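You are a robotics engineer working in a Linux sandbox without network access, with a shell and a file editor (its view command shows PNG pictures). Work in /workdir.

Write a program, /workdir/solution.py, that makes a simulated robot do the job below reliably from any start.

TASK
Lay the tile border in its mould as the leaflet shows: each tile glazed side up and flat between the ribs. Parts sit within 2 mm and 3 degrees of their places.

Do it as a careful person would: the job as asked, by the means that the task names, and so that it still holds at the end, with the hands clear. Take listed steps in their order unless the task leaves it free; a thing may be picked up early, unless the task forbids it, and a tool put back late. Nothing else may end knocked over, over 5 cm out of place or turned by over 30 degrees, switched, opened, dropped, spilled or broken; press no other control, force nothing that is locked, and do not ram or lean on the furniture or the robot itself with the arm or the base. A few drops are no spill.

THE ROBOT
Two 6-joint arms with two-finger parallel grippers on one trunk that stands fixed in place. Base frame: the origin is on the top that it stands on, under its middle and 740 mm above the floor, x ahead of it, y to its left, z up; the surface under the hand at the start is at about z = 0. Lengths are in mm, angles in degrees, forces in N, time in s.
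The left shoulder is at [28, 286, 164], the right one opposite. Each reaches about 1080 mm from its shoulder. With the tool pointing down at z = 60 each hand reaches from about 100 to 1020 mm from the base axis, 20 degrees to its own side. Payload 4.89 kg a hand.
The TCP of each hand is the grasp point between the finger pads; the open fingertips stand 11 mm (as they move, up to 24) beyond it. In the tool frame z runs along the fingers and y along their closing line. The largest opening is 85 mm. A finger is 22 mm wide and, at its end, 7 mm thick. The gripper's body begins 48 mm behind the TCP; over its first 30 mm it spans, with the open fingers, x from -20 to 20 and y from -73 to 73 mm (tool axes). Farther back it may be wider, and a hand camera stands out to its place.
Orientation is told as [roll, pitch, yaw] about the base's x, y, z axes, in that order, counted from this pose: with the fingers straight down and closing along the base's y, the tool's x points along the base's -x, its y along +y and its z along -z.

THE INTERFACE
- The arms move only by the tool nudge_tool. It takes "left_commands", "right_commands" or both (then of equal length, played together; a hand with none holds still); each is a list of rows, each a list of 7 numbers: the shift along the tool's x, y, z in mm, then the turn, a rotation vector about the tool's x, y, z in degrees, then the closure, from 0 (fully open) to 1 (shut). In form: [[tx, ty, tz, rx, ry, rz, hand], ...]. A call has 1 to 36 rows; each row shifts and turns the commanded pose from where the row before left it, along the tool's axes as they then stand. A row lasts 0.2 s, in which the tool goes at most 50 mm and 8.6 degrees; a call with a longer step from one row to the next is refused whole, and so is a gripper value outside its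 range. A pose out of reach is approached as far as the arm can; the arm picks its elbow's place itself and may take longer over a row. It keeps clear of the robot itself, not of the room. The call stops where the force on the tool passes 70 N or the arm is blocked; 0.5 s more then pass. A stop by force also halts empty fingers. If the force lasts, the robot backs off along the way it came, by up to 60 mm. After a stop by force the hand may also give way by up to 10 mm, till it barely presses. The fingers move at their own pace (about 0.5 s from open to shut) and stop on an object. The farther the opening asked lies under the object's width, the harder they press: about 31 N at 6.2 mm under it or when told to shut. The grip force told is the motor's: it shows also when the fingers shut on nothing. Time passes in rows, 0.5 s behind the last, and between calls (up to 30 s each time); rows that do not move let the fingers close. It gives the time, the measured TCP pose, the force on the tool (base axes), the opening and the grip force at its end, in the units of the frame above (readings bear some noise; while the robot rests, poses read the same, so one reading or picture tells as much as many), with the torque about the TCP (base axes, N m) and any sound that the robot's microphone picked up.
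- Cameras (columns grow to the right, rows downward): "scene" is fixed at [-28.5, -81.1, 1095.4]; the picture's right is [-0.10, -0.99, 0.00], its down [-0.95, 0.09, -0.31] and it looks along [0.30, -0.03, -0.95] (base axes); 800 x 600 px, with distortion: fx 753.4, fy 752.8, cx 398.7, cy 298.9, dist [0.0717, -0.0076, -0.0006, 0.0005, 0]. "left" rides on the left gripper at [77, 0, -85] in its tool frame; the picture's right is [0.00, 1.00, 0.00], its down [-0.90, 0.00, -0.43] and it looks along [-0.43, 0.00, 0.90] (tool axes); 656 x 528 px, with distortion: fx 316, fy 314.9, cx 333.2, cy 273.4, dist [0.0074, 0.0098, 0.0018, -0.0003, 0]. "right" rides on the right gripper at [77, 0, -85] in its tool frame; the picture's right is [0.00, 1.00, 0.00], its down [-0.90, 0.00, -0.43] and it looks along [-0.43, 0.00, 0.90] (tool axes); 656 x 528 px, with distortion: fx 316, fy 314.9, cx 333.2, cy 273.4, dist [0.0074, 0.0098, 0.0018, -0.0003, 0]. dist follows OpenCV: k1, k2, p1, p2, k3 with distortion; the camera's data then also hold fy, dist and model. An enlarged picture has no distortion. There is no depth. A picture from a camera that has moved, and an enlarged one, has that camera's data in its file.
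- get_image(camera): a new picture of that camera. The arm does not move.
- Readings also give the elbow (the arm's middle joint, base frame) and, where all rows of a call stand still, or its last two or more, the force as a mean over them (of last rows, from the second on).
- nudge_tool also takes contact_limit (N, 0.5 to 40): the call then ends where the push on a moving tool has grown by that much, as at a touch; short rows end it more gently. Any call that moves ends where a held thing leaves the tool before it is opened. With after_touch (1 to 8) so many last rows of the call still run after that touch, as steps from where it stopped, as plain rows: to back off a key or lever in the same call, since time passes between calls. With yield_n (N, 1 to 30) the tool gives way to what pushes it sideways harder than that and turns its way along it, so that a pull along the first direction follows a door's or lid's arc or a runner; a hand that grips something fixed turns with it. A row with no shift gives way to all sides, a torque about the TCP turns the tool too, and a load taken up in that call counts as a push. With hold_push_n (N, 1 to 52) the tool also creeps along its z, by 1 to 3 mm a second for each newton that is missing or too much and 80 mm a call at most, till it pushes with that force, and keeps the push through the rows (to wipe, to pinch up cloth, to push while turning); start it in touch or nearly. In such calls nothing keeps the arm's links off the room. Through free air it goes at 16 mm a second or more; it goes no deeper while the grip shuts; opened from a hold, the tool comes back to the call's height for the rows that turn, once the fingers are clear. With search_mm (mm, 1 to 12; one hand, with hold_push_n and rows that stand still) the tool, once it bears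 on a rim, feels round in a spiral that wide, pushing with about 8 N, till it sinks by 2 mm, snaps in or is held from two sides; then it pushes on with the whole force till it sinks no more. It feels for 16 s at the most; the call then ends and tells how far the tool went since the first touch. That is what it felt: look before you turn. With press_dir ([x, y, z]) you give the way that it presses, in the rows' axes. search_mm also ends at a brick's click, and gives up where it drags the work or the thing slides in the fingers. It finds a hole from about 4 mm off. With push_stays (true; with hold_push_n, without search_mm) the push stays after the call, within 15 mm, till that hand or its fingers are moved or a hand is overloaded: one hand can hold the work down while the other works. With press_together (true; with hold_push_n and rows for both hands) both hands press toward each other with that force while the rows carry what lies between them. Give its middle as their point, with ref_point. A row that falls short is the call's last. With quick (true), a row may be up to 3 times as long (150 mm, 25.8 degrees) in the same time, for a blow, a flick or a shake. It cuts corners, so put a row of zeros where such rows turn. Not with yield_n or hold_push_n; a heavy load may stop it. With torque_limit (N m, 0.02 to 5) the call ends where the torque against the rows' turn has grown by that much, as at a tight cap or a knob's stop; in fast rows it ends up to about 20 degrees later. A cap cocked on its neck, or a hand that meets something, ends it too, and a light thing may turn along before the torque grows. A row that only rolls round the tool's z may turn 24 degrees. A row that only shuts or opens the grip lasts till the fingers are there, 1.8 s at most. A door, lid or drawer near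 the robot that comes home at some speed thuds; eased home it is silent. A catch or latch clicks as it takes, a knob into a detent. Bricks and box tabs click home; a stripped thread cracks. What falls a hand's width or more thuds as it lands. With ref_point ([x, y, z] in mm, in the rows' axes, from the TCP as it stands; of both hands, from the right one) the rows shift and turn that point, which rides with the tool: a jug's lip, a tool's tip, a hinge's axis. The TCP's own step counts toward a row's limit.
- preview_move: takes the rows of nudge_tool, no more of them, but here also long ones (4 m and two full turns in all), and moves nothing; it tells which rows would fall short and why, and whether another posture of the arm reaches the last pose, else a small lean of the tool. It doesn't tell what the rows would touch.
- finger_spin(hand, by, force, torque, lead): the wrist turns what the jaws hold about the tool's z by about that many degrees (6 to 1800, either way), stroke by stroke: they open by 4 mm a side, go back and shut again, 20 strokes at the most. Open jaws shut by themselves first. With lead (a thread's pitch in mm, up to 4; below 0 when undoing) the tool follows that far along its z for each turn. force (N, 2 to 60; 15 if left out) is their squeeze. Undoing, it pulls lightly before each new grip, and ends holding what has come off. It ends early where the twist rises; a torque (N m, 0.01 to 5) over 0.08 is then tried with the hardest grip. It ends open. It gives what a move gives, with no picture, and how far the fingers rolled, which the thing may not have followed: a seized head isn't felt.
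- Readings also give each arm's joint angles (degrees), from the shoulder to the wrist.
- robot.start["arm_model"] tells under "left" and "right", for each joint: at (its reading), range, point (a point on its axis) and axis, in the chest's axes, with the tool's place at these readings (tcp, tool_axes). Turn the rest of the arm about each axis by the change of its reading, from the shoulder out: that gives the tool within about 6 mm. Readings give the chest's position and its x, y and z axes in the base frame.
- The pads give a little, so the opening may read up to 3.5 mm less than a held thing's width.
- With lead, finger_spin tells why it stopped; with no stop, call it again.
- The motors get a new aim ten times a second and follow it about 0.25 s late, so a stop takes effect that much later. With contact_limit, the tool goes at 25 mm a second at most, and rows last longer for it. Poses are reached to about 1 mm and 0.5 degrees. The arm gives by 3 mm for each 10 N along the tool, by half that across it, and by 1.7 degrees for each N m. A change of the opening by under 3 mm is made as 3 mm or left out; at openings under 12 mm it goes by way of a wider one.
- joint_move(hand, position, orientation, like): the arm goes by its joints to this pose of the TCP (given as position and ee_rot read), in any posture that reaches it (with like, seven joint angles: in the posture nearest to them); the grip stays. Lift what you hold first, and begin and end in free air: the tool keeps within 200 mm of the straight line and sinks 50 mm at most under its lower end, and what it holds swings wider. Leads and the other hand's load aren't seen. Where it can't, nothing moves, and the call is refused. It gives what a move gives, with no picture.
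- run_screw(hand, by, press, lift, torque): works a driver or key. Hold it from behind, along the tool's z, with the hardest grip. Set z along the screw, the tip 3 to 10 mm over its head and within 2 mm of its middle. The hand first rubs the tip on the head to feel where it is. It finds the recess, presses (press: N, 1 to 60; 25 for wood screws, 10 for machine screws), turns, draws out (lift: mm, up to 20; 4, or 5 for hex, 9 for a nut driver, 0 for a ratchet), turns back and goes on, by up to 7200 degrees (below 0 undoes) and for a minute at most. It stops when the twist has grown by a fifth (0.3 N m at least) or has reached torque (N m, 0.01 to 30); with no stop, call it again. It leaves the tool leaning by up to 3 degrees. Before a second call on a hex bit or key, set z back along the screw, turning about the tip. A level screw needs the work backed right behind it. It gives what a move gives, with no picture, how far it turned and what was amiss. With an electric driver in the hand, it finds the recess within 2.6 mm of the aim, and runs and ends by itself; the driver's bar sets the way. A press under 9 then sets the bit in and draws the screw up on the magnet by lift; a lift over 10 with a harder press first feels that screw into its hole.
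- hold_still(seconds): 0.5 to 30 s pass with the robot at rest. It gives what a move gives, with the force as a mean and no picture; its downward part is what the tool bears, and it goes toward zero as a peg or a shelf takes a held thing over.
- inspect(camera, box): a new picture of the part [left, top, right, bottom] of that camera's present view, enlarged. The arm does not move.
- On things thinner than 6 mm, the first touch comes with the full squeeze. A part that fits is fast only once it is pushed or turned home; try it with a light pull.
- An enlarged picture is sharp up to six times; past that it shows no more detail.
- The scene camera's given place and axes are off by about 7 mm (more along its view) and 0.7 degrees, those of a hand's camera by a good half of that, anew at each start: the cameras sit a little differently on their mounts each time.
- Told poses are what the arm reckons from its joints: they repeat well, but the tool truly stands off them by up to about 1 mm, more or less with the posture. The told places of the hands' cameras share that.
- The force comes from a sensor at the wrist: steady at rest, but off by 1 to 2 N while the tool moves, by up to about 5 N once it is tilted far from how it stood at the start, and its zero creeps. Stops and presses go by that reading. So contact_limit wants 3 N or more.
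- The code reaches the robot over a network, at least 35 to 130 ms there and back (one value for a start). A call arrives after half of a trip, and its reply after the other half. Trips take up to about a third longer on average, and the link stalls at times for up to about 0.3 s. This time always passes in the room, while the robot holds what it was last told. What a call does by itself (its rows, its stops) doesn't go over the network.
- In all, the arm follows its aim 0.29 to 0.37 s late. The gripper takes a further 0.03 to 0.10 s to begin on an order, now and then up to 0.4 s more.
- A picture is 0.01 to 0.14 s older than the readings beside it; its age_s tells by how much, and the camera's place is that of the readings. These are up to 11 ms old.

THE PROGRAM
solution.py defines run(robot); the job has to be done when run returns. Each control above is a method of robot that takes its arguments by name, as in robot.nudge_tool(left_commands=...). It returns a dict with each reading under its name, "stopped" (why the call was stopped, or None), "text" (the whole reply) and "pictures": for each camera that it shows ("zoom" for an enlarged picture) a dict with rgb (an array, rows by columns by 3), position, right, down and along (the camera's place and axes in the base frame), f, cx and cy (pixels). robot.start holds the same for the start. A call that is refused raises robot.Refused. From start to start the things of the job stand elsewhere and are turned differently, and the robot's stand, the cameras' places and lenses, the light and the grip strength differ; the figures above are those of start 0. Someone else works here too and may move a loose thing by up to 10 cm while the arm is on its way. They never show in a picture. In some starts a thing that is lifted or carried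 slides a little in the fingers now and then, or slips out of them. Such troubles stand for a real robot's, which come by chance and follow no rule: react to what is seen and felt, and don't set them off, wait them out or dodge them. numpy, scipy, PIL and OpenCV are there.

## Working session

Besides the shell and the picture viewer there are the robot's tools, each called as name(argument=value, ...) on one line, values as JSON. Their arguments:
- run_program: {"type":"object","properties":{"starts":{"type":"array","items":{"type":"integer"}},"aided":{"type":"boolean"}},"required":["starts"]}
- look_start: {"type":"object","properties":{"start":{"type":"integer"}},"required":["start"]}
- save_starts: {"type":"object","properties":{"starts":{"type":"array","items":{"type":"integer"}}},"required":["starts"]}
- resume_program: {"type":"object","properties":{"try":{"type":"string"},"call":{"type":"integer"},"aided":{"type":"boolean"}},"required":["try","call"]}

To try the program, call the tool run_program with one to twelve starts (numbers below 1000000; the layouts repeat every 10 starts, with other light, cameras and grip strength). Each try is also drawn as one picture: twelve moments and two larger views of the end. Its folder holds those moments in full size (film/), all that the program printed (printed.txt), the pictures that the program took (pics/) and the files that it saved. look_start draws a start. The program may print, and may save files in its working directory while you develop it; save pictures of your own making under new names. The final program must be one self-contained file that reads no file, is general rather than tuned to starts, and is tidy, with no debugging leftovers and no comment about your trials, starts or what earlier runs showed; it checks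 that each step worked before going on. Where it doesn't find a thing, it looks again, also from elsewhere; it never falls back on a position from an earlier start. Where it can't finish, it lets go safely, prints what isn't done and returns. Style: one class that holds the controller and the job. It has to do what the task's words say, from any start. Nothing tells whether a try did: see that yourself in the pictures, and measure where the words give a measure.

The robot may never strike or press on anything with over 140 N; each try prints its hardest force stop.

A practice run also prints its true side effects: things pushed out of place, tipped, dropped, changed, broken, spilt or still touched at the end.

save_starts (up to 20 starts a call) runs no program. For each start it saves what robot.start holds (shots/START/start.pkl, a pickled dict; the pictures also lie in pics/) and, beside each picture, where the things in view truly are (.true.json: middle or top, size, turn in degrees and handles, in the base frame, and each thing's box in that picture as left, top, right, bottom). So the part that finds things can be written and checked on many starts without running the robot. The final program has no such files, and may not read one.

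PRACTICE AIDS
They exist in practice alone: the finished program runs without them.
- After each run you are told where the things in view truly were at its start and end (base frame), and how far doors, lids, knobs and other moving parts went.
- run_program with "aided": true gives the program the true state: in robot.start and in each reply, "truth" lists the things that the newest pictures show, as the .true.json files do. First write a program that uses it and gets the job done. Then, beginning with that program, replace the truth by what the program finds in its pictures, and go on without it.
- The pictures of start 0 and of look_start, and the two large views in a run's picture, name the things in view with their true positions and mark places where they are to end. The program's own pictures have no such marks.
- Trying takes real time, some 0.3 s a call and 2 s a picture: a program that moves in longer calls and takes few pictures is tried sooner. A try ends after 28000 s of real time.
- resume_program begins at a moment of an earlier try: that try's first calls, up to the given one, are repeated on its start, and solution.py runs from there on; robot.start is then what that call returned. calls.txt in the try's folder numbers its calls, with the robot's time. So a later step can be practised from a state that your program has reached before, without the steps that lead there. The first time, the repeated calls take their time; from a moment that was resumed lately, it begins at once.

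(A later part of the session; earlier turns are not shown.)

View /workdir/my/m_a.png

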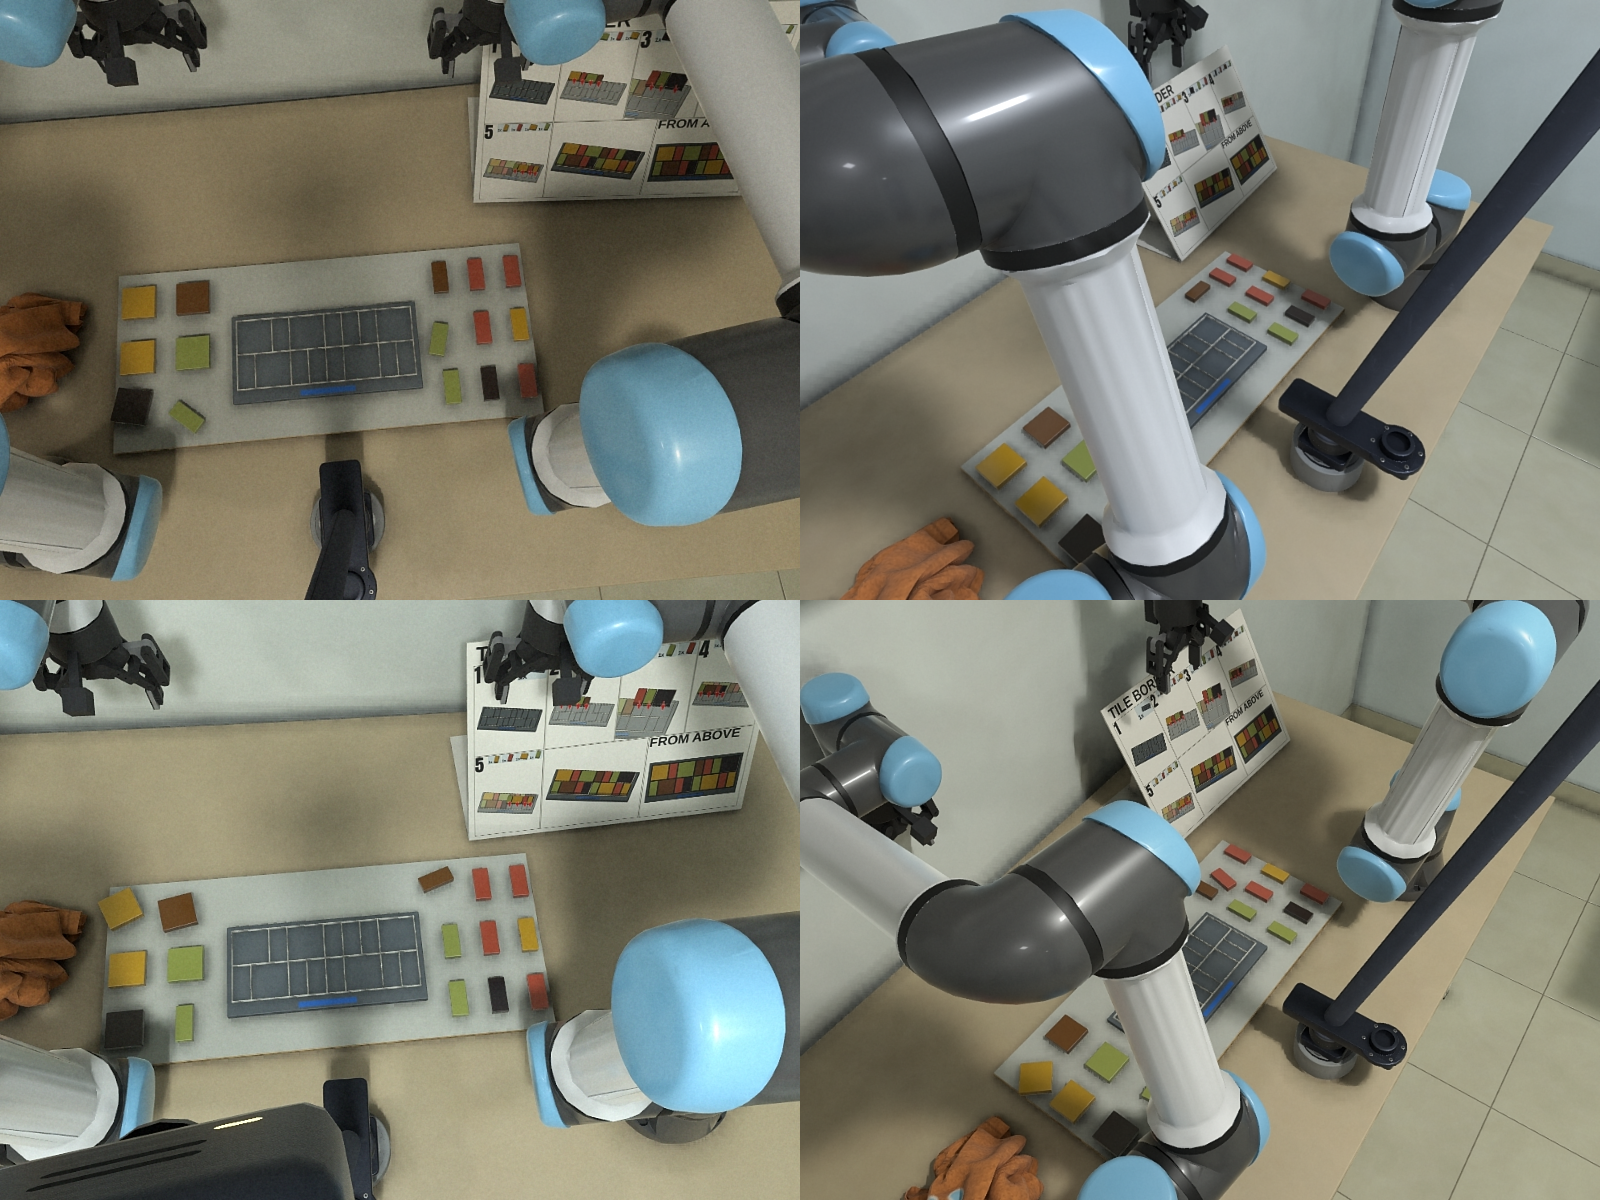

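View /workdir/my/m_b.png

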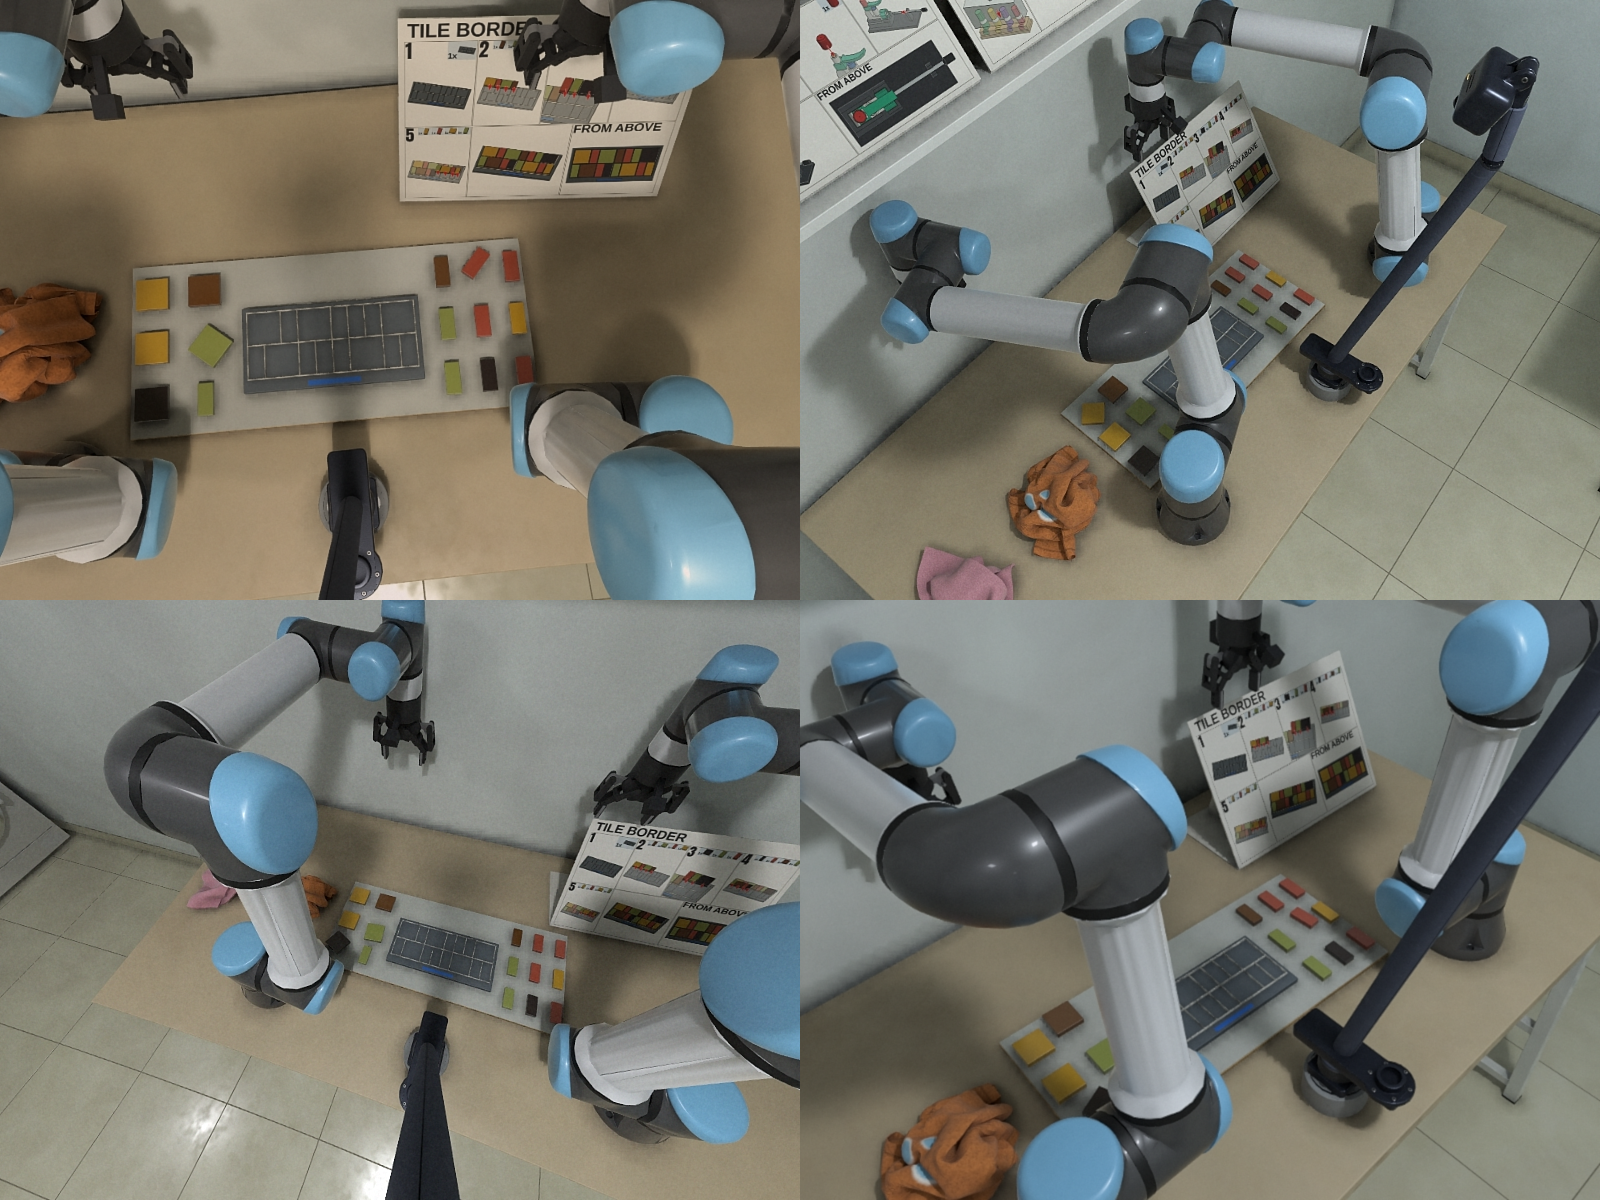

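View /workdir/my/m_c.png

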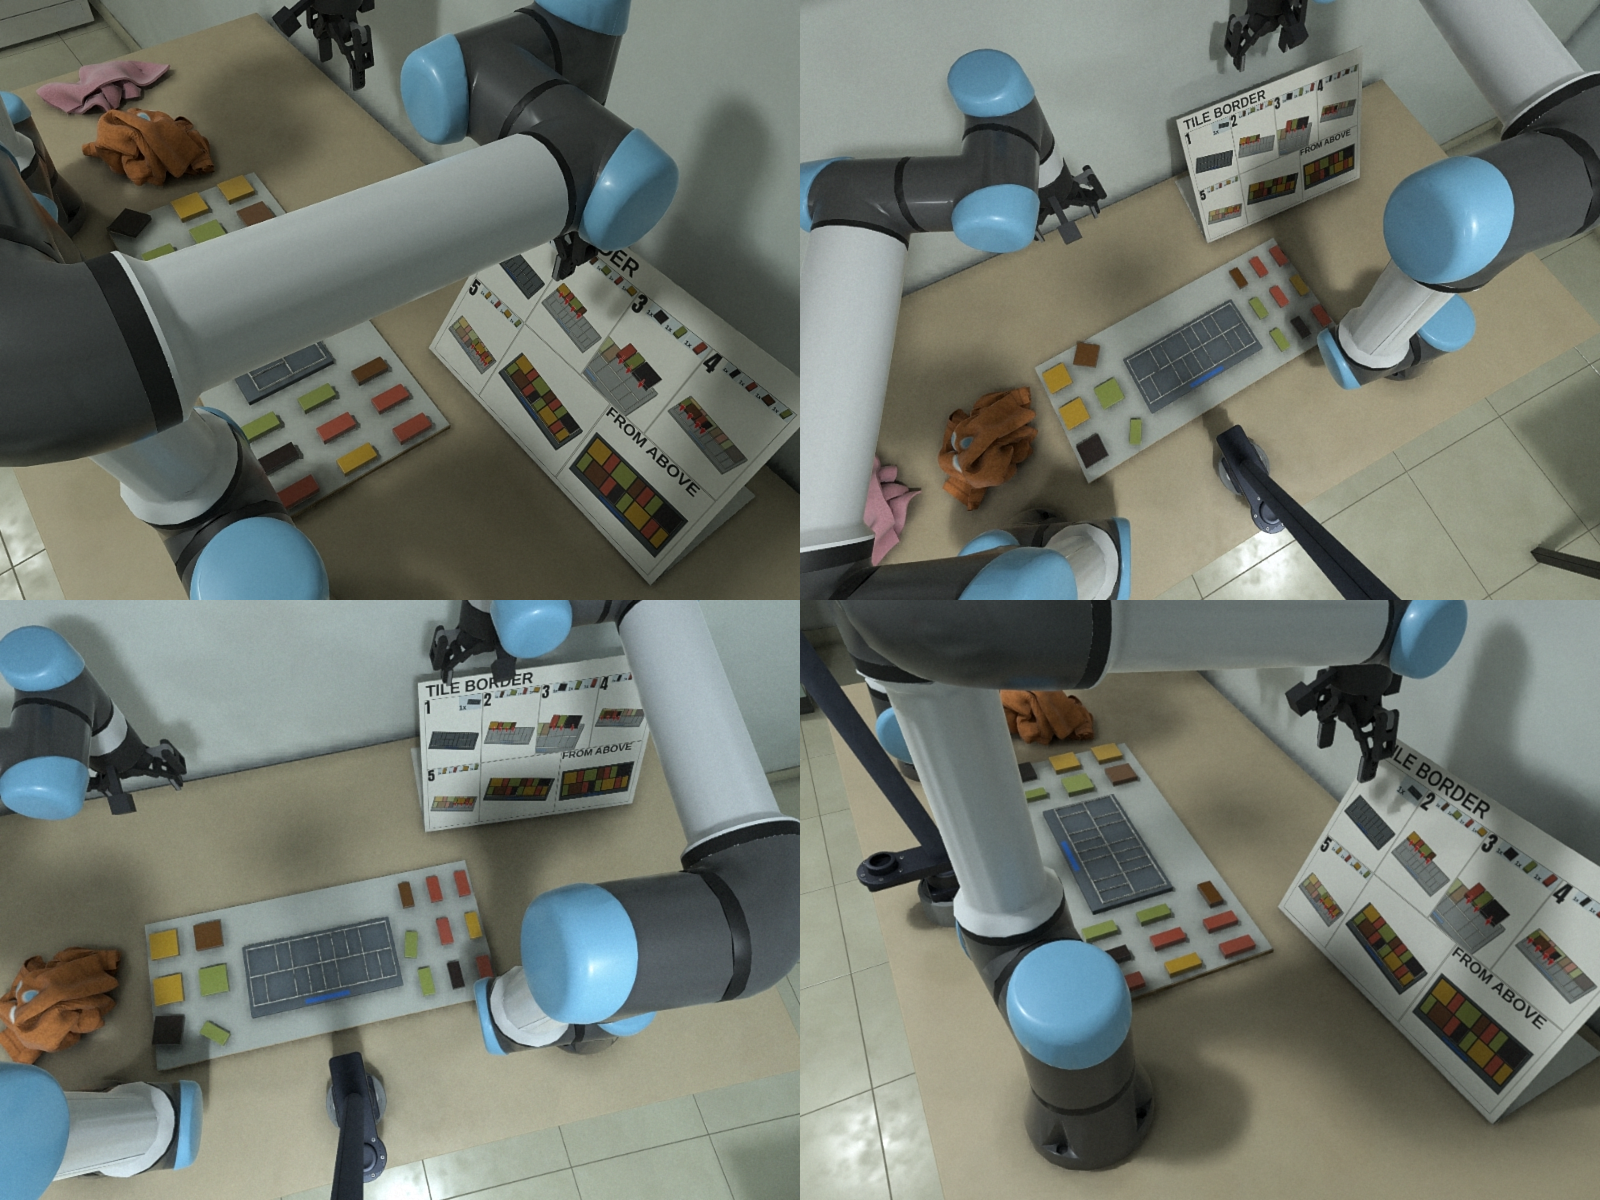

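```bash
cd /workdir; python3 -c "
import json,pickle,glob
for s in range(20):
    T={}
    for c in ('scene','left','right'):
        for t in json.load(open(f'shots/{s}/pics/000_{c}.true.json'))['things']:
            T[(t['name'],tuple(t['centre']))]=t
    p=pickle.load(open(f'shots/{s}/start.pkl','rb'))
    print('==',s,len(T),p['left_position'],p['left_ee_rot'],p['right_position'],p['right_ee_rot'],p['chest position'],p['left_opening'], p['pictures']['left']['f'],p['pictures']['left']['rgb'].shape,p['pictures']['right']['f'], p['pictures']['scene']['position'], p['arm_model']['left']['point'][0])
    if s<11:
      for k,t in sorted(T.items()): print('   ',t['name'],t['centre'],t['size'],t['yaw'],t['tilt'], {a:b for a,b in t.items() if a not in ('name','centre','size','yaw','tilt','box','foot_top_z')} or '')
" | cut -c1-250
```

```text
== 0 16 [535.6, 167.5, 329.4] [0.0, 0.0, 0.0] [510.8, -231.2, 307.8] [0.1, 0.0, 0.0] [-0.1, 0.0, 164.0] 85.2 316.0 (528, 656, 3) 316.0 [ -28.5  -81.1 1095.4] [60.0, 420.0, 0.0]
    mosaic mould [243.0, 14.0, 16.0] [276.0, 132.0, 14.0] -91.0 0 
    narrow black tile [171.0, -220.0, 15.0] [23.0, 49.0, 12.0] -91.0 0 
    narrow brown tile [342.0, -167.0, 15.0] [23.0, 49.0, 12.0] -91.0 0 
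    narrow green tile [168.0, 219.0, 15.0] [23.0, 49.0, 12.0] -41.0 0 
    narrow green tile [172.0, -165.0, 15.0] [23.0, 49.0, 12.0] -91.0 0 
    narrow green tile [245.0, -154.0, 15.0] [23.0, 49.0, 12.0] 75.0 0 
    narrow red tile [170.0, -275.0, 15.0] [23.0, 49.0, 12.0] -91.0 0 
    narrow red tile [256.0, -221.0, 15.0] [23.0, 49.0, 12.0] -91.0 0 
    narrow red tile [340.0, -277.0, 15.0] [23.0, 49.0, 12.0] -91.0 0 
    narrow red tile [341.0, -222.0, 15.0] [23.0, 49.0, 12.0] -91.0 0 
    narrow yellow tile [255.0, -276.0, 15.0] [23.0, 49.0, 12.0] -91.0 0 
    square black tile [192.0, 297.0, 15.0] [49.0, 49.0, 12.0] 167.0 0 
    square brown tile [347.0, 208.0, 15.0] [49.0, 49.0, 12.0] -91.0 0 
    square green tile [262.0, 209.0, 15.0] [49.0, 49.0, 12.0] -91.0 0 
    square yellow tile [263.0, 289.0, 15.0] [49.0, 49.0, 12.0] -91.0 0 
    square yellow tile [348.0, 288.0, 15.0] [49.0, 49.0, 12.0] -91.0 0 
== 1 16 [636.1, 152.2, 254.2] [0.0, 0.0, 0.0] [567.8, -349.5, 315.9] [0.0, 0.0, 0.0] [0.0, 0.0, 164.1] 85.1 316.0 (528, 656, 3) 316.0 [-135.8  473.2  744.4] [60.0, 420.0, 0.0]
    leaflet [550.0, -428.0, 133.0] [420.0, 193.0, 265.0] -85.0 0 
    mosaic mould [244.0, 13.0, 16.0] [276.0, 132.0, 14.0] -92.0 0 
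    narrow black tile [167.0, -220.0, 15.0] [23.0, 49.0, 12.0] -92.0 0 
    narrow brown tile [351.0, -164.0, 15.0] [23.0, 49.0, 12.0] 179.0 0 
    narrow green tile [169.0, -165.0, 15.0] [23.0, 49.0, 12.0] -92.0 0 
    narrow green tile [254.0, -167.0, 15.0] [23.0, 49.0, 12.0] -92.0 0 
    narrow red tile [165.0, -275.0, 15.0] [23.0, 49.0, 12.0] -92.0 0 
    narrow red tile [252.0, -222.0, 15.0] [23.0, 49.0, 12.0] -92.0 0 
    narrow red tile [335.0, -280.0, 15.0] [23.0, 49.0, 12.0] -92.0 0 
    narrow red tile [337.0, -225.0, 15.0] [23.0, 49.0, 12.0] -92.0 0 
    narrow yellow tile [250.0, -277.0, 15.0] [23.0, 49.0, 12.0] -92.0 0 
    square black tile [184.0, 290.0, 15.0] [49.0, 49.0, 12.0] -92.0 0 
    square brown tile [351.0, 205.0, 15.0] [49.0, 49.0, 12.0] -92.0 0 
    square green tile [266.0, 207.0, 15.0] [49.0, 49.0, 12.0] -92.0 0 
    square yellow tile [268.0, 287.0, 15.0] [49.0, 49.0, 12.0] -92.0 0 
    square yellow tile [353.0, 285.0, 15.0] [49.0, 49.0, 12.0] -92.0 0 
== 2 16 [505.5, 244.5, 297.7] [0.0, 0.0, 0.0] [493.2, -267.2, 287.8] [0.0, 0.0, 0.0] [-0.1, -0.1, 164.1] 85.2 316.0 (528, 656, 3) 316.0 [-118.5  -57.5 1073.1] [60.0, 420.0, 0.0]
    mosaic mould [255.0, 26.0, 16.0] [276.0, 132.0, 14.0] -89.0 0 
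    narrow black tile [192.0, -211.0, 15.0] [23.0, 49.0, 12.0] -89.0 0 
    narrow brown tile [375.0, -140.0, 15.0] [23.0, 49.0, 12.0] 21.0 0 
    narrow green tile [181.0, 219.0, 15.0] [23.0, 49.0, 12.0] -89.0 0 
    narrow green tile [191.0, -156.0, 15.0] [23.0, 49.0, 12.0] -89.0 0 
    narrow green tile [276.0, -154.0, 15.0] [23.0, 49.0, 12.0] -89.0 0 
    narrow red tile [194.0, -266.0, 15.0] [23.0, 49.0, 12.0] -89.0 0 
    narrow red tile [277.0, -209.0, 15.0] [23.0, 49.0, 12.0] -89.0 0 
    narrow red tile [362.0, -206.0, 15.0] [23.0, 49.0, 12.0] -89.0 0 
    narrow red tile [364.0, -261.0, 15.0] [23.0, 49.0, 12.0] -89.0 0 
    narrow yellow tile [279.0, -264.0, 15.0] [23.0, 49.0, 12.0] -89.0 0 
    square black tile [179.0, 299.0, 15.0] [49.0, 49.0, 12.0] -89.0 0 
    square brown tile [347.0, 236.0, 15.0] [49.0, 49.0, 12.0] 103.0 0 
    square green tile [266.0, 221.0, 15.0] [49.0, 49.0, 12.0] -89.0 0 
    square yellow tile [264.0, 301.0, 15.0] [49.0, 49.0, 12.0] -89.0 0 
    square yellow tile [358.0, 318.0, 15.0] [49.0, 49.0, 12.0] -154.0 0 
== 3 16 [640.5, 197.6, 251.3] [0.0, -0.1, 0.0] [476.9, -295.9, 353.7] [0.0, 0.0, -0.1] [0.1, -0.1, 164.0] 85.2 316.0 (528, 656, 3) 316.0 [-173.7  613.5 1114.6] [60.0, 420.0, 0.0]
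    mosaic mould [246.0, 20.0, 16.0] [276.0, 132.0, 14.0] -92.0 0 
    narrow black tile [167.0, -212.0, 15.0] [23.0, 49.0, 12.0] -92.0 0 
    narrow brown tile [339.0, -164.0, 15.0] [23.0, 49.0, 12.0] -92.0 0 
    narrow green tile [169.0, -157.0, 15.0] [23.0, 49.0, 12.0] -92.0 0 
    narrow green tile [169.0, 217.0, 15.0] [23.0, 49.0, 12.0] -84.0 0 
    narrow green tile [254.0, -161.0, 15.0] [23.0, 49.0, 12.0] -92.0 0 
    narrow red tile [165.0, -267.0, 15.0] [23.0, 49.0, 12.0] -92.0 0 
    narrow red tile [252.0, -216.0, 15.0] [23.0, 49.0, 12.0] -92.0 0 
    narrow red tile [323.0, -205.0, 15.0] [23.0, 49.0, 12.0] 74.0 0 
    narrow red tile [335.0, -274.0, 15.0] [23.0, 49.0, 12.0] -92.0 0 
    narrow yellow tile [250.0, -271.0, 15.0] [23.0, 49.0, 12.0] -92.0 0 
    square black tile [188.0, 297.0, 15.0] [49.0, 49.0, 12.0] -92.0 0 
    square brown tile [355.0, 210.0, 15.0] [49.0, 49.0, 12.0] -92.0 0 
    square green tile [270.0, 214.0, 15.0] [49.0, 49.0, 12.0] -92.0 0 
    square yellow tile [273.0, 294.0, 15.0] [49.0, 49.0, 12.0] -92.0 0 
    square yellow tile [344.0, 295.0, 15.0] [49.0, 49.0, 12.0] -141.0 0 
== 4 16 [524.2, 198.9, 298.4] [-0.1, 0.0, -0.1] [464.4, -314.7, 347.3] [0.0, 0.0, 0.0] [-0.1, 0.1, 164.0] 85.3 316.0 (528, 656, 3) 316.0 [  34.8  -67.9 1059.2] [60.0, 420.0, 0.0]
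    mosaic mould [239.0, 14.0, 16.0] [276.0, 132.0, 14.0] -91.0 0 
    narrow black tile [166.0, -219.0, 15.0] [23.0, 49.0, 12.0] -91.0 0 
    narrow brown tile [337.0, -168.0, 15.0] [23.0, 49.0, 12.0] -91.0 0 
    narrow green tile [167.0, -164.0, 15.0] [23.0, 49.0, 12.0] -91.0 0 
    narrow green tile [174.0, 210.0, 15.0] [23.0, 49.0, 12.0] -91.0 0 
    narrow green tile [252.0, -166.0, 15.0] [23.0, 49.0, 12.0] -91.0 0 
    narrow red tile [165.0, -274.0, 15.0] [23.0, 49.0, 12.0] -91.0 0 
    narrow red tile [251.0, -221.0, 15.0] [23.0, 49.0, 12.0] -91.0 0 
    narrow red tile [335.0, -278.0, 15.0] [23.0, 49.0, 12.0] -91.0 0 
    narrow red tile [346.0, -223.0, 15.0] [23.0, 49.0, 12.0] -132.0 0 
    narrow yellow tile [250.0, -276.0, 15.0] [23.0, 49.0, 12.0] -91.0 0 
    square black tile [176.0, 290.0, 15.0] [49.0, 49.0, 12.0] -91.0 0 
    square brown tile [344.0, 207.0, 15.0] [49.0, 49.0, 12.0] -91.0 0 
    square green tile [255.0, 201.0, 15.0] [49.0, 49.0, 12.0] -40.0 0 
    square yellow tile [261.0, 289.0, 15.0] [49.0, 49.0, 12.0] -91.0 0 
    square yellow tile [346.0, 287.0, 15.0] [49.0, 49.0, 12.0] -91.0 0 
== 5 16 [630.2, 495.8, 276.1] [0.0, 0.0, 0.0] [555.9, -78.8, 348.7] [0.1, -0.1, 0.0] [-0.0, 0.1, 164.1] 85.3 316.0 (528, 656, 3) 316.0 [-351.2  902.1 1556.6] [60.0, 420.0, 0.0]
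    mosaic mould [256.0, 125.0, 16.0] [276.0, 132.0, 14.0] -93.0 0 
    narrow black tile [173.0, -105.0, 15.0] [23.0, 49.0, 12.0] -93.0 0 
    narrow brown tile [346.0, -60.0, 15.0] [23.0, 49.0, 12.0] -93.0 0 
    narrow green tile [176.0, -50.0, 15.0] [23.0, 49.0, 12.0] -93.0 0 
    narrow green tile [198.0, 324.0, 15.0] [23.0, 49.0, 12.0] -93.0 0 
    narrow green tile [261.0, -55.0, 15.0] [23.0, 49.0, 12.0] -93.0 0 
    narrow red tile [170.0, -160.0, 15.0] [23.0, 49.0, 12.0] -93.0 0 
    narrow red tile [258.0, -110.0, 15.0] [23.0, 49.0, 12.0] -93.0 0 
    narrow red tile [340.0, -170.0, 15.0] [23.0, 49.0, 12.0] -93.0 0 
    narrow red tile [343.0, -115.0, 15.0] [23.0, 49.0, 12.0] -93.0 0 
    narrow yellow tile [255.0, -165.0, 15.0] [23.0, 49.0, 12.0] -93.0 0 
    square black tile [203.0, 404.0, 15.0] [49.0, 49.0, 12.0] -93.0 0 
    square brown tile [368.0, 314.0, 15.0] [49.0, 49.0, 12.0] -93.0 0 
    square green tile [283.0, 319.0, 15.0] [49.0, 49.0, 12.0] -93.0 0 
    square yellow tile [288.0, 399.0, 15.0] [49.0, 49.0, 12.0] -93.0 0 
    square yellow tile [362.0, 386.0, 15.0] [49.0, 49.0, 12.0] 41.0 0 
== 6 16 [603.3, 235.9, 318.1] [0.0, 0.0, 0.0] [561.1, -274.9, 296.5] [0.0, 0.1, 0.0] [0.0, -0.2, 163.9] 85.2 316.0 (528, 656, 3) 316.0 [-89.5  23.4 836.9] [60.0, 420.0, 0.0]
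    mosaic mould [253.0, 20.0, 16.0] [276.0, 132.0, 14.0] -90.0 0 
    narrow black tile [183.0, -214.0, 15.0] [23.0, 49.0, 12.0] -90.0 0 
    narrow brown tile [353.0, -160.0, 15.0] [23.0, 49.0, 12.0] -90.0 0 
    narrow green tile [183.0, -159.0, 15.0] [23.0, 49.0, 12.0] -90.0 0 
    narrow green tile [184.0, 216.0, 15.0] [23.0, 49.0, 12.0] -90.0 0 
    narrow green tile [268.0, -160.0, 15.0] [23.0, 49.0, 12.0] -90.0 0 
    narrow red tile [183.0, -269.0, 15.0] [23.0, 49.0, 12.0] -90.0 0 
    narrow red tile [268.0, -215.0, 15.0] [23.0, 49.0, 12.0] -90.0 0 
    narrow red tile [353.0, -270.0, 15.0] [23.0, 49.0, 12.0] -90.0 0 
    narrow red tile [353.0, -215.0, 15.0] [23.0, 49.0, 12.0] -90.0 0 
    narrow yellow tile [268.0, -270.0, 15.0] [23.0, 49.0, 12.0] -90.0 0 
    square black tile [197.0, 300.0, 15.0] [49.0, 49.0, 12.0] 153.0 0 
    square brown tile [354.0, 215.0, 15.0] [49.0, 49.0, 12.0] -90.0 0 
    square green tile [253.0, 213.0, 15.0] [49.0, 49.0, 12.0] -84.0 0 
    square yellow tile [269.0, 295.0, 15.0] [49.0, 49.0, 12.0] -90.0 0 
    square yellow tile [354.0, 295.0, 15.0] [49.0, 49.0, 12.0] -90.0 0 
== 7 16 [624.2, 272.4, 267.7] [0.0, 0.0, 0.0] [539.3, -320.1, 320.3] [0.0, 0.0, 0.0] [0.0, 0.1, 164.0] 85.1 316.0 (528, 656, 3) 316.0 [-353.7  618.9 1036.8] [60.0, 420.0, 0.0]
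    leaflet [537.0, -462.0, 133.0] [420.0, 193.0, 265.0] -91.0 0 
    mosaic mould [246.0, 22.0, 16.0] [276.0, 132.0, 14.0] -93.0 0 
    narrow black tile [164.0, -209.0, 15.0] [23.0, 49.0, 12.0] -93.0 0 
    narrow brown tile [337.0, -163.0, 15.0] [23.0, 49.0, 12.0] -93.0 0 
    narrow green tile [167.0, -154.0, 15.0] [23.0, 49.0, 12.0] -93.0 0 
    narrow green tile [252.0, -159.0, 15.0] [23.0, 49.0, 12.0] -93.0 0 
    narrow red tile [161.0, -264.0, 15.0] [23.0, 49.0, 12.0] -93.0 0 
    narrow red tile [263.0, -230.0, 15.0] [23.0, 49.0, 12.0] -86.0 0 
    narrow red tile [330.0, -273.0, 15.0] [23.0, 49.0, 12.0] -93.0 0 
    narrow red tile [334.0, -218.0, 15.0] [23.0, 49.0, 12.0] -93.0 0 
    narrow yellow tile [246.0, -269.0, 15.0] [23.0, 49.0, 12.0] -93.0 0 
    square black tile [204.0, 276.0, 15.0] [49.0, 49.0, 12.0] 21.0 0 
    square brown tile [376.0, 225.0, 15.0] [49.0, 49.0, 12.0] 176.0 0 
    square green tile [273.0, 216.0, 15.0] [49.0, 49.0, 12.0] -93.0 0 
    square yellow tile [277.0, 296.0, 15.0] [49.0, 49.0, 12.0] -93.0 0 
    square yellow tile [362.0, 291.0, 15.0] [49.0, 49.0, 12.0] -93.0 0 
== 8 16 [529.7, 185.9, 248.2] [0.0, 0.0, 0.0] [473.2, -301.9, 305.8] [0.1, 0.1, -0.1] [0.1, -0.1, 164.1] 85.2 316.0 (528, 656, 3) 316.0 [  26.7 -677.3  885.1] [60.0, 420.0, 0.0]
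    mosaic mould [247.0, 19.0, 16.0] [276.0, 132.0, 14.0] -93.0 0 
    narrow black tile [167.0, -213.0, 15.0] [23.0, 49.0, 12.0] -93.0 0 
    narrow brown tile [339.0, -166.0, 15.0] [23.0, 49.0, 12.0] -93.0 0 
    narrow green tile [169.0, -158.0, 15.0] [23.0, 49.0, 12.0] -93.0 0 
    narrow green tile [187.0, 217.0, 15.0] [23.0, 49.0, 12.0] -93.0 0 
    narrow green tile [254.0, -162.0, 15.0] [23.0, 49.0, 12.0] -93.0 0 
    narrow red tile [164.0, -268.0, 15.0] [23.0, 49.0, 12.0] -93.0 0 
    narrow red tile [252.0, -217.0, 15.0] [23.0, 49.0, 12.0] -93.0 0 
    narrow red tile [334.0, -276.0, 15.0] [23.0, 49.0, 12.0] -93.0 0 
    narrow red tile [336.0, -221.0, 15.0] [23.0, 49.0, 12.0] -93.0 0 
    narrow yellow tile [249.0, -272.0, 15.0] [23.0, 49.0, 12.0] -93.0 0 
    square black tile [179.0, 312.0, 15.0] [49.0, 49.0, 12.0] 34.0 0 
    square brown tile [357.0, 208.0, 15.0] [49.0, 49.0, 12.0] -93.0 0 
    square green tile [272.0, 213.0, 15.0] [49.0, 49.0, 12.0] -93.0 0 
    square yellow tile [276.0, 293.0, 15.0] [49.0, 49.0, 12.0] -93.0 0 
    square yellow tile [361.0, 288.0, 15.0] [49.0, 49.0, 12.0] -93.0 0 
== 9 16 [466.2, 88.9, 349.2] [0.0, 0.0, 0.0] [613.3, -360.4, 351.6] [-0.2, -0.1, 0.0] [0.1, -0.0, 164.0] 85.3 316.0 (528, 656, 3) 316.0 [  33.7   72.4 1026. ] [60.0, 420.0, 0.0]
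    mosaic mould [251.0, -21.0, 16.0] [276.0, 132.0, 14.0] -88.0 0 
    narrow black tile [191.0, -258.0, 15.0] [23.0, 49.0, 12.0] -88.0 0 
    narrow brown tile [359.0, -197.0, 15.0] [23.0, 49.0, 12.0] -88.0 0 
    narrow green tile [163.0, 159.0, 15.0] [23.0, 49.0, 12.0] 62.0 0 
    narrow green tile [189.0, -203.0, 15.0] [23.0, 49.0, 12.0] -88.0 0 
    narrow green tile [274.0, -200.0, 15.0] [23.0, 49.0, 12.0] -88.0 0 
    narrow red tile [193.0, -313.0, 15.0] [23.0, 49.0, 12.0] -88.0 0 
    narrow red tile [276.0, -255.0, 15.0] [23.0, 49.0, 12.0] -88.0 0 
    narrow red tile [361.0, -252.0, 15.0] [23.0, 49.0, 12.0] -88.0 0 
    narrow red tile [363.0, -307.0, 15.0] [23.0, 49.0, 12.0] -88.0 0 
    narrow yellow tile [278.0, -310.0, 15.0] [23.0, 49.0, 12.0] -88.0 0 
    square black tile [171.0, 251.0, 15.0] [49.0, 49.0, 12.0] -88.0 0 
    square brown tile [358.0, 183.0, 15.0] [49.0, 49.0, 12.0] -125.0 0 
    square green tile [259.0, 175.0, 15.0] [49.0, 49.0, 12.0] -88.0 0 
    square yellow tile [256.0, 255.0, 15.0] [49.0, 49.0, 12.0] -88.0 0 
    square yellow tile [341.0, 258.0, 15.0] [49.0, 49.0, 12.0] -88.0 0 
== 10 16 [521.9, 205.8, 264.7] [0.0, 0.0, 0.0] [562.8, -324.7, 337.3] [0.0, 0.0, 0.0] [0.1, 0.0, 163.9] 85.3 316.0 (528, 656, 3) 316.0 [  -2.4  -66.1 1093.8] [60.0, 420.0, 0.0]
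    mosaic mould [243.0, 14.0, 16.0] [276.0, 132.0, 14.0] -91.0 0 
    narrow black tile [171.0, -220.0, 15.0] [23.0, 49.0, 12.0] -91.0 0 
    narrow brown tile [342.0, -167.0, 15.0] [23.0, 49.0, 12.0] -91.0 0 
    narrow green tile [168.0, 219.0, 15.0] [23.0, 49.0, 12.0] -41.0 0 
    narrow green tile [172.0, -165.0, 15.0] [23.0, 49.0, 12.0] -91.0 0 
    narrow green tile [245.0, -154.0, 15.0] [23.0, 49.0, 12.0] 75.0 0 
    narrow red tile [170.0, -275.0, 15.0] [23.0, 49.0, 12.0] -91.0 0 
    narrow red tile [256.0, -221.0, 15.0] [23.0, 49.0, 12.0] -91.0 0 
    narrow red tile [340.0, -277.0, 15.0] [23.0, 49.0, 12.0] -91.0 0 
    narrow red tile [341.0, -222.0, 15.0] [23.0, 49.0, 12.0] -91.0 0 
    narrow yellow tile [255.0, -276.0, 15.0] [23.0, 49.0, 12.0] -91.0 0 
    square black tile [192.0, 297.0, 15.0] [49.0, 49.0, 12.0] 167.0 0 
    square brown tile [347.0, 208.0, 15.0] [49.0, 49.0, 12.0] -91.0 0 
    square green tile [262.0, 209.0, 15.0] [49.0, 49.0, 12.0] -91.0 0 
    square yellow tile [263.0, 289.0, 15.0] [49.0, 49.0, 12.0] -91.0 0 
    square yellow tile [348.0, 288.0, 15.0] [49.0, 49.0, 12.0] -91.0 0 
== 11 16 [525.5, 196.9, 259.8] [0.0, 0.0, 0.0] [508.8, -236.6, 260.0] [0.0, 0.0, 0.0] [0.0, -0.0, 163.9] 85.3 316.0 (528, 656, 3) 316.0 [ -16.6 -858.8  748.9] [60.0, 420.0, 0.0]
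== 12 16 [623.3, 211.0, 308.1] [0.0, 0.0, -0.1] [490.4, -272.2, 344.1] [0.0, 0.0, 0.1] [0.0, 0.1, 163.9] 85.2 316.0 (528, 656, 3) 316.0 [  57.1 -854.   690.5] [60.0, 420.0, 0.0]
== 13 16 [511.2, 230.3, 324.7] [0.0, 0.0, 0.0] [494.7, -264.9, 349.4] [0.0, 0.0, 0.0] [0.0, -0.2, 164.0] 85.3 316.0 (528, 656, 3) 316.0 [  65.7 -894.5  709.3] [60.0, 420.0, 0.0]
== 14 16 [547.8, 122.4, 292.0] [-0.1, 0.0, 0.0] [472.3, -302.0, 300.2] [0.0, -0.1, 0.0] [-0.0, 0.2, 164.0] 85.1 316.0 (528, 656, 3) 316.0 [  15.2   34.6 1038.8] [60.0, 420.0, 0.0]
== 15 16 [443.5, 471.4, 295.0] [-0.1, 0.0, 0.1] [474.4, -12.6, 268.0] [0.0, 0.0, 0.0] [-0.1, 0.1, 163.9] 85.3 316.0 (528, 656, 3) 316.0 [ -27.7 -723.   689.5] [60.0, 420.0, 0.0]
== 16 16 [542.5, 141.7, 324.0] [0.0, 0.0, 0.0] [537.9, -254.5, 273.6] [0.0, 0.0, 0.0] [0.0, -0.1, 164.0] 85.2 316.0 (528, 656, 3) 316.0 [-235.6  486.7  716.8] [60.0, 420.0, 0.0]
== 17 16 [588.3, 248.0, 332.9] [0.0, 0.0, 0.1] [517.5, -215.7, 321.0] [0.1, 0.0, 0.0] [0.1, -0.1, 164.0] 85.3 316.0 (528, 656, 3) 316.0 [-381.7  632.4  990.5] [60.0, 420.0, 0.0]
== 18 16 [624.3, 245.5, 278.6] [0.0, 0.0, 0.0] [505.8, -242.8, 314.9] [0.1, -0.1, 0.0] [-0.1, 0.0, 164.1] 85.3 316.0 (528, 656, 3) 316.0 [  53.9 -768.6  765.3] [60.0, 420.0, 0.0]
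== 19 16 [539.0, 156.5, 293.7] [0.0, 0.0, 0.0] [512.7, -341.8, 303.2] [0.0, 0.0, 0.0] [-0.0, -0.0, 164.1] 85.2 316.0 (528, 656, 3) 316.0 [  20.6  -78.5 1068.8] [60.0, 420.0, 0.0]
```

```bash
cd /workdir; cat > solution.py <<'EOF'
import numpy as np, pickle, time
from scipy.spatial.transform import Rotation as Rot
R0=np.diag([-1.,1,-1])
def ori(rpy): return Rot.from_euler('xyz',rpy,degrees=True).as_matrix()@R0
class C:
    def __init__(s,robot):
        s.r=robot; s.last=robot.start; s.grip={'left':0,'right':0}; s.n=0
    def pose(s,h): return np.array(s.last[h+'_position']),ori(s.last[h+'_ee_rot'])
    def go(s,h,p,rpy,grip=None,step=40,**kw):
        p0,Ra=s.pose(h); Rb=ori(rpy); p=np.array(p,float)
        if grip is not None: s.grip[h]=grip
        rv=Rot.from_matrix(Ra.T@Rb).as_rotvec(degrees=True)
        n=int(max(1,np.ceil(np.linalg.norm(p-p0)/step),np.ceil(np.linalg.norm(rv)/8)))
        rows=[];R=Ra
        for i in range(n):
            rows.append([*(R.T@(p-p0)/n),*(rv/n),s.grip[h]]); R=R@Rot.from_rotvec(rv/n,degrees=True).as_matrix()
        rows=[[float(x) for x in r] for r in rows]
        t=time.time()
        s.last=s.r.nudge_tool(**{h+'_commands':rows},**kw)
        print(h,p,rpy,'->',s.last[h+'_position'],s.last[h+'_ee_rot'],s.last[h+'_joint angles'],s.last['stopped'],s.last['time_s'],list(s.last.get('pictures',{})),round(time.time()-t,2))
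    def save(s,name,r):
        pickle.dump(r,open(f'{name}.pkl','wb'))
def run(robot):
    c=C(robot)
    print(robot.start.get('truth'))
    c.go('right',[400,-330,330],[0,0,0])
    print(c.last['text'])
    c.go('right',[380,-400,300],[0,-30,0])
    r=robot.get_image(camera='right'); c.save('leaf',r); print(r['text'])
    r=robot.inspect(camera='right',box=[100,60,560,400]); c.save('leafz',r); print(r['text'], {k:v for k,v in r['pictures']['zoom'].items() if k!='rgb'}, r['pictures']['zoom']['rgb'].shape)
    for i,b in enumerate([[100,60,330,230],[330,60,560,230],[100,230,330,400],[330,230,560,400]]):
        r=robot.inspect(camera='right',box=b); c.save(f'leafz{i}',r)
    c.go('right',[300,-250,200],[0,0,0])
    r=robot.get_image(camera='right'); c.save('rt',r)
    c.go('left',[280,20,150],[0,0,0])
    r=robot.get_image(camera='left'); c.save('mould',r)
    r=robot.inspect(camera='left',box=[220,120,440,300]); c.save('mouldz',r)
    c.go('left',[260,20,60],[0,0,0])
    r=robot.get_image(camera='left'); c.save('mould2',r)
    r=robot.inspect(camera='left',box=[220,120,440,300]); c.save('mouldz2',r)
    r=robot.get_image(camera='scene')
    c.go('left',[280,250,150],[0,0,0])
    r=robot.get_image(camera='left'); c.save('lt',r)
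EOF
```

```text
(no output)
```

run_program(starts=[0], aided=true)

```text
start 0: the program ran to its end; ended at 13 s after 19 calls; force stops 0; side effects: none; picture: runs/002_start0/film.png
truly, at the start (base frame, mm): mosaic mould middle [243.0, 14.0, 16.0], turned -91.0 degrees; square yellow tile middle [348.0, 288.0, 15.0], turned -91.0 degrees; narrow red tile middle [256.0, -221.0, 15.0], turned -91.0 degrees; square green tile middle [262.0, 209.0, 15.0], turned -91.0 degrees; narrow brown tile middle [342.0, -167.0, 15.0], turned -91.0 degrees; narrow red tile middle [170.0, -275.0, 15.0], turned -91.0 degrees; narrow green tile middle [172.0, -165.0, 15.0], turned -91.0 degrees; square black tile middle [192.0, 297.0, 15.0], turned 167.0 degrees; narrow green tile middle [168.0, 219.0, 15.0], turned -41.0 degrees; square brown tile middle [347.0, 208.0, 15.0], turned -91.0 degrees; narrow red tile middle [340.0, -277.0, 15.0], turned -91.0 degrees; narrow black tile middle [171.0, -220.0, 15.0], turned -91.0 degrees; narrow green tile middle [245.0, -154.0, 15.0], turned 75.0 degrees; square yellow tile middle [263.0, 289.0, 15.0], turned -91.0 degrees; narrow red tile middle [341.0, -222.0, 15.0], turned -91.0 degrees; narrow yellow tile middle [255.0, -276.0, 15.0], turned -91.0 degrees
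truly, at the end (base frame, mm): mosaic mould middle [243.0, 14.0, 16.0], turned -91.0 degrees; square yellow tile middle [348.0, 288.0, 15.0], turned -91.0 degrees; narrow red tile middle [256.0, -221.0, 15.0], turned -91.0 degrees; square green tile middle [262.0, 209.0, 15.0], turned -91.0 degrees; narrow brown tile middle [342.0, -167.0, 15.0], turned -91.0 degrees; narrow red tile middle [170.0, -275.0, 15.0], turned -91.0 degrees; narrow green tile middle [172.0, -165.0, 15.0], turned -91.0 degrees; square black tile middle [192.0, 297.0, 15.0], turned 167.0 degrees; narrow green tile middle [168.0, 219.0, 15.0], turned -41.0 degrees; square brown tile middle [347.0, 208.0, 15.0], turned -91.0 degrees; narrow red tile middle [340.0, -277.0, 15.0], turned -91.0 degrees; narrow black tile middle [171.0, -220.0, 15.0], turned -91.0 degrees; narrow green tile middle [245.0, -154.0, 15.0], turned 75.0 degrees; square yellow tile middle [263.0, 289.0, 15.0], turned -91.0 degrees; narrow red tile middle [341.0, -222.0, 15.0], turned -91.0 degrees; narrow yellow tile middle [255.0, -276.0, 15.0], turned -91.0 degrees
 49.0, 12.0], 'yaw': -91.0, 'tilt': 0, 'foot_top_z': [9.0, 21.0]}, {'name': 'narrow green tile', 'centre': [245.0, -154.0, 15.0], 'size': [23.0, 49.0, 12.0], 'yaw': 75.0, 'tilt': 0, 'foot_top_z': [9.0, 21.0]}, {'name': 'square yellow tile', 'centre': [263.0, 289.0, 15.0], 'size': [49.0, 49.0, 12.0], 'yaw': -91.0, 'tilt': 0, 'foot_top_z': [9.0, 21.0]}, {'name': 'narrow red tile', 'centre': [341.0, -222.0, 15.0], 'size': [23.0, 49.0, 12.0], 'yaw': -91.0, 'tilt': 0, 'foot_top_z': [9.0, 21.0]}, {'name': 'narrow yellow tile', 'centre': [255.0, -276.0, 15.0], 'size': [23.0, 49.0, 12.0], 'yaw': -91.0, 'tilt': 0, 'foot_top_z': [9.0, 21.0]}]
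right [ 400. -330.  330.] [0, 0, 0] -> [399.6, -330.2, 330.2] [0.3, -0.2, 0.0] [-7.8, -23.3, 0.0, 110.7, 87.6, 89.7, -7.8] None 1.6 [] 1.94
time_s: 1.6
left_position: [535.5, 167.4, 329.4]
left_ee_rot: [0.0, 0.0, 0.0]
left_contact_force: [0.0, 0.0, 0.0]
left_moment: [0.0, -0.02, -0.01]
left_opening: 85.2
left_grip_force: 0.1
left_joint angles: [13.5, 4.0, 0.0, 88.4, 92.4, 90.0, 13.5]
left_elbow: [87.0, 406.0, 587.9]
right_position: [399.6, -330.2, 330.2]
right_ee_rot: [0.3, -0.2, 0.0]
right_contact_force: [-0.2, -0.1, 0.2]
right_moment: [0.0, -0.01, 0.0]
right_opening: 85.2
right_grip_force: 0.1
right_joint angles: [-7.8, -23.3, 0.0, 110.7, 87.6, 89.7, -7.8]
right_elbow: [-105.1, -389.8, 554.1]
right joints allow a turn about the tool's z of: [180.0, -160.0]
chest position: [-0.1, 0.0, 164.0]
chest axes: [[1.0, -0.0001, 0.0], [0.0001, 1.0, 0.0], [0.0, 0.0, 1.0]]
right [ 380. -400.  300.] [0, -30, 0] -> [380.4, -399.7, 300.1] [-0.3, -29.9, 0.3] [-35.8, -51.2, 0.0, 135.7, 109.7, 73.2, -32.3] None 3.1 [] 1.89
taken
1.44 times; it has an f, cx and cy of its own {'position': array([ 271.9, -398.9,  334.1]), 'right': array([-0.0015,  1.    , -0.0047]), 'down': array([0.5667, 0.0047, 0.8239]), 'along': array([ 0.8239, -0.0014, -0.5667]), 'f': 453.5, 'cx': 332.2, 'cy': 326.1, 'age_s': 0.048} (527, 656, 3)
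right [ 300. -250.  200.] [0, 0, 0] -> [299.5, -250.1, 199.9] [-0.4, 0.1, -0.1] [8.5, -31.1, 0.0, 133.7, 102.4, 90.4, 8.7] None 5.6 [] 2.05
left [280.  20. 150.] [0, 0, 0] -> [280.5, 19.7, 150.3] [0.1, -0.1, 0.0] [44.2, -0.3, 0.0, 120.4, 120.1, 90.1, 44.2] None 8.3 [] 2.73
left [260.  20.  60.] [0, 0, 0] -> [259.5, 19.9, 60.5] [0.0, 0.0, 0.0] [46.1, 7.5, 0.0, 128.7, 136.2, 90.0, 46.1] None 9.8 [] 1.55
left [280. 250. 150.] [0, 0, 0] -> [279.1, 250.5, 148.8] [-0.3, -0.1, 0.0] [8.5, -32.4, 0.0, 142.1, 109.8, 89.7, 8.5] None 12.4 [] 2.6
```

```bash
cd /workdir; ls -R runs/002_start0; cat runs/002_start0/calls.txt
```

```text
runs/002_start0:
calls.txt
film
film.png
leaf.pkl
leafz.pkl
leafz0.pkl
leafz1.pkl
leafz2.pkl
leafz3.pkl
lt.pkl
mould.pkl
mould2.pkl
mouldz.pkl
mouldz2.pkl
pics
printed.txt
rt.pkl
solution.py

runs/002_start0/film:
00_0s.png
01_0s.png
02_6s.png
03_6s.png
04_6s.png
05_6s.png
06_10s.png
07_10s.png
08_10s.png
09_10s.png
10_13s.png
11_13s.png

runs/002_start0/pics:
000_left.json
000_left.png
000_right.json
000_right.png
000_scene.json
000_scene.png
003_right.json
003_right.png
004_zoom.json
004_zoom.png
005_zoom.json
005_zoom.png
006_zoom.json
006_zoom.png
007_zoom.json
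007_zoom.png
008_zoom.json
008_zoom.png
011_right.json
011_right.png
013_left.json
013_left.png
014_zoom.json
014_zoom.png
016_left.json
016_left.png
017_zoom.json
017_zoom.png
018_scene.json
018_scene.png
020_left.json
020_left.png
1 1.6 s nudge_tool
2 3.1 s nudge_tool
3 3.2 s get_image
4 3.3 s inspect
5 3.5 s inspect
6 3.6 s inspect
7 3.7 s inspect
8 3.8 s inspect
9 5.6 s nudge_tool
10 5.7 s get_image
11 8.3 s nudge_tool
12 8.4 s get_image
13 8.5 s inspect
14 9.8 s nudge_tool
15 9.9 s get_image
16 10.1 s inspect
17 10.2 s get_image
18 12.4 s nudge_tool
19 12.5 s get_image
```

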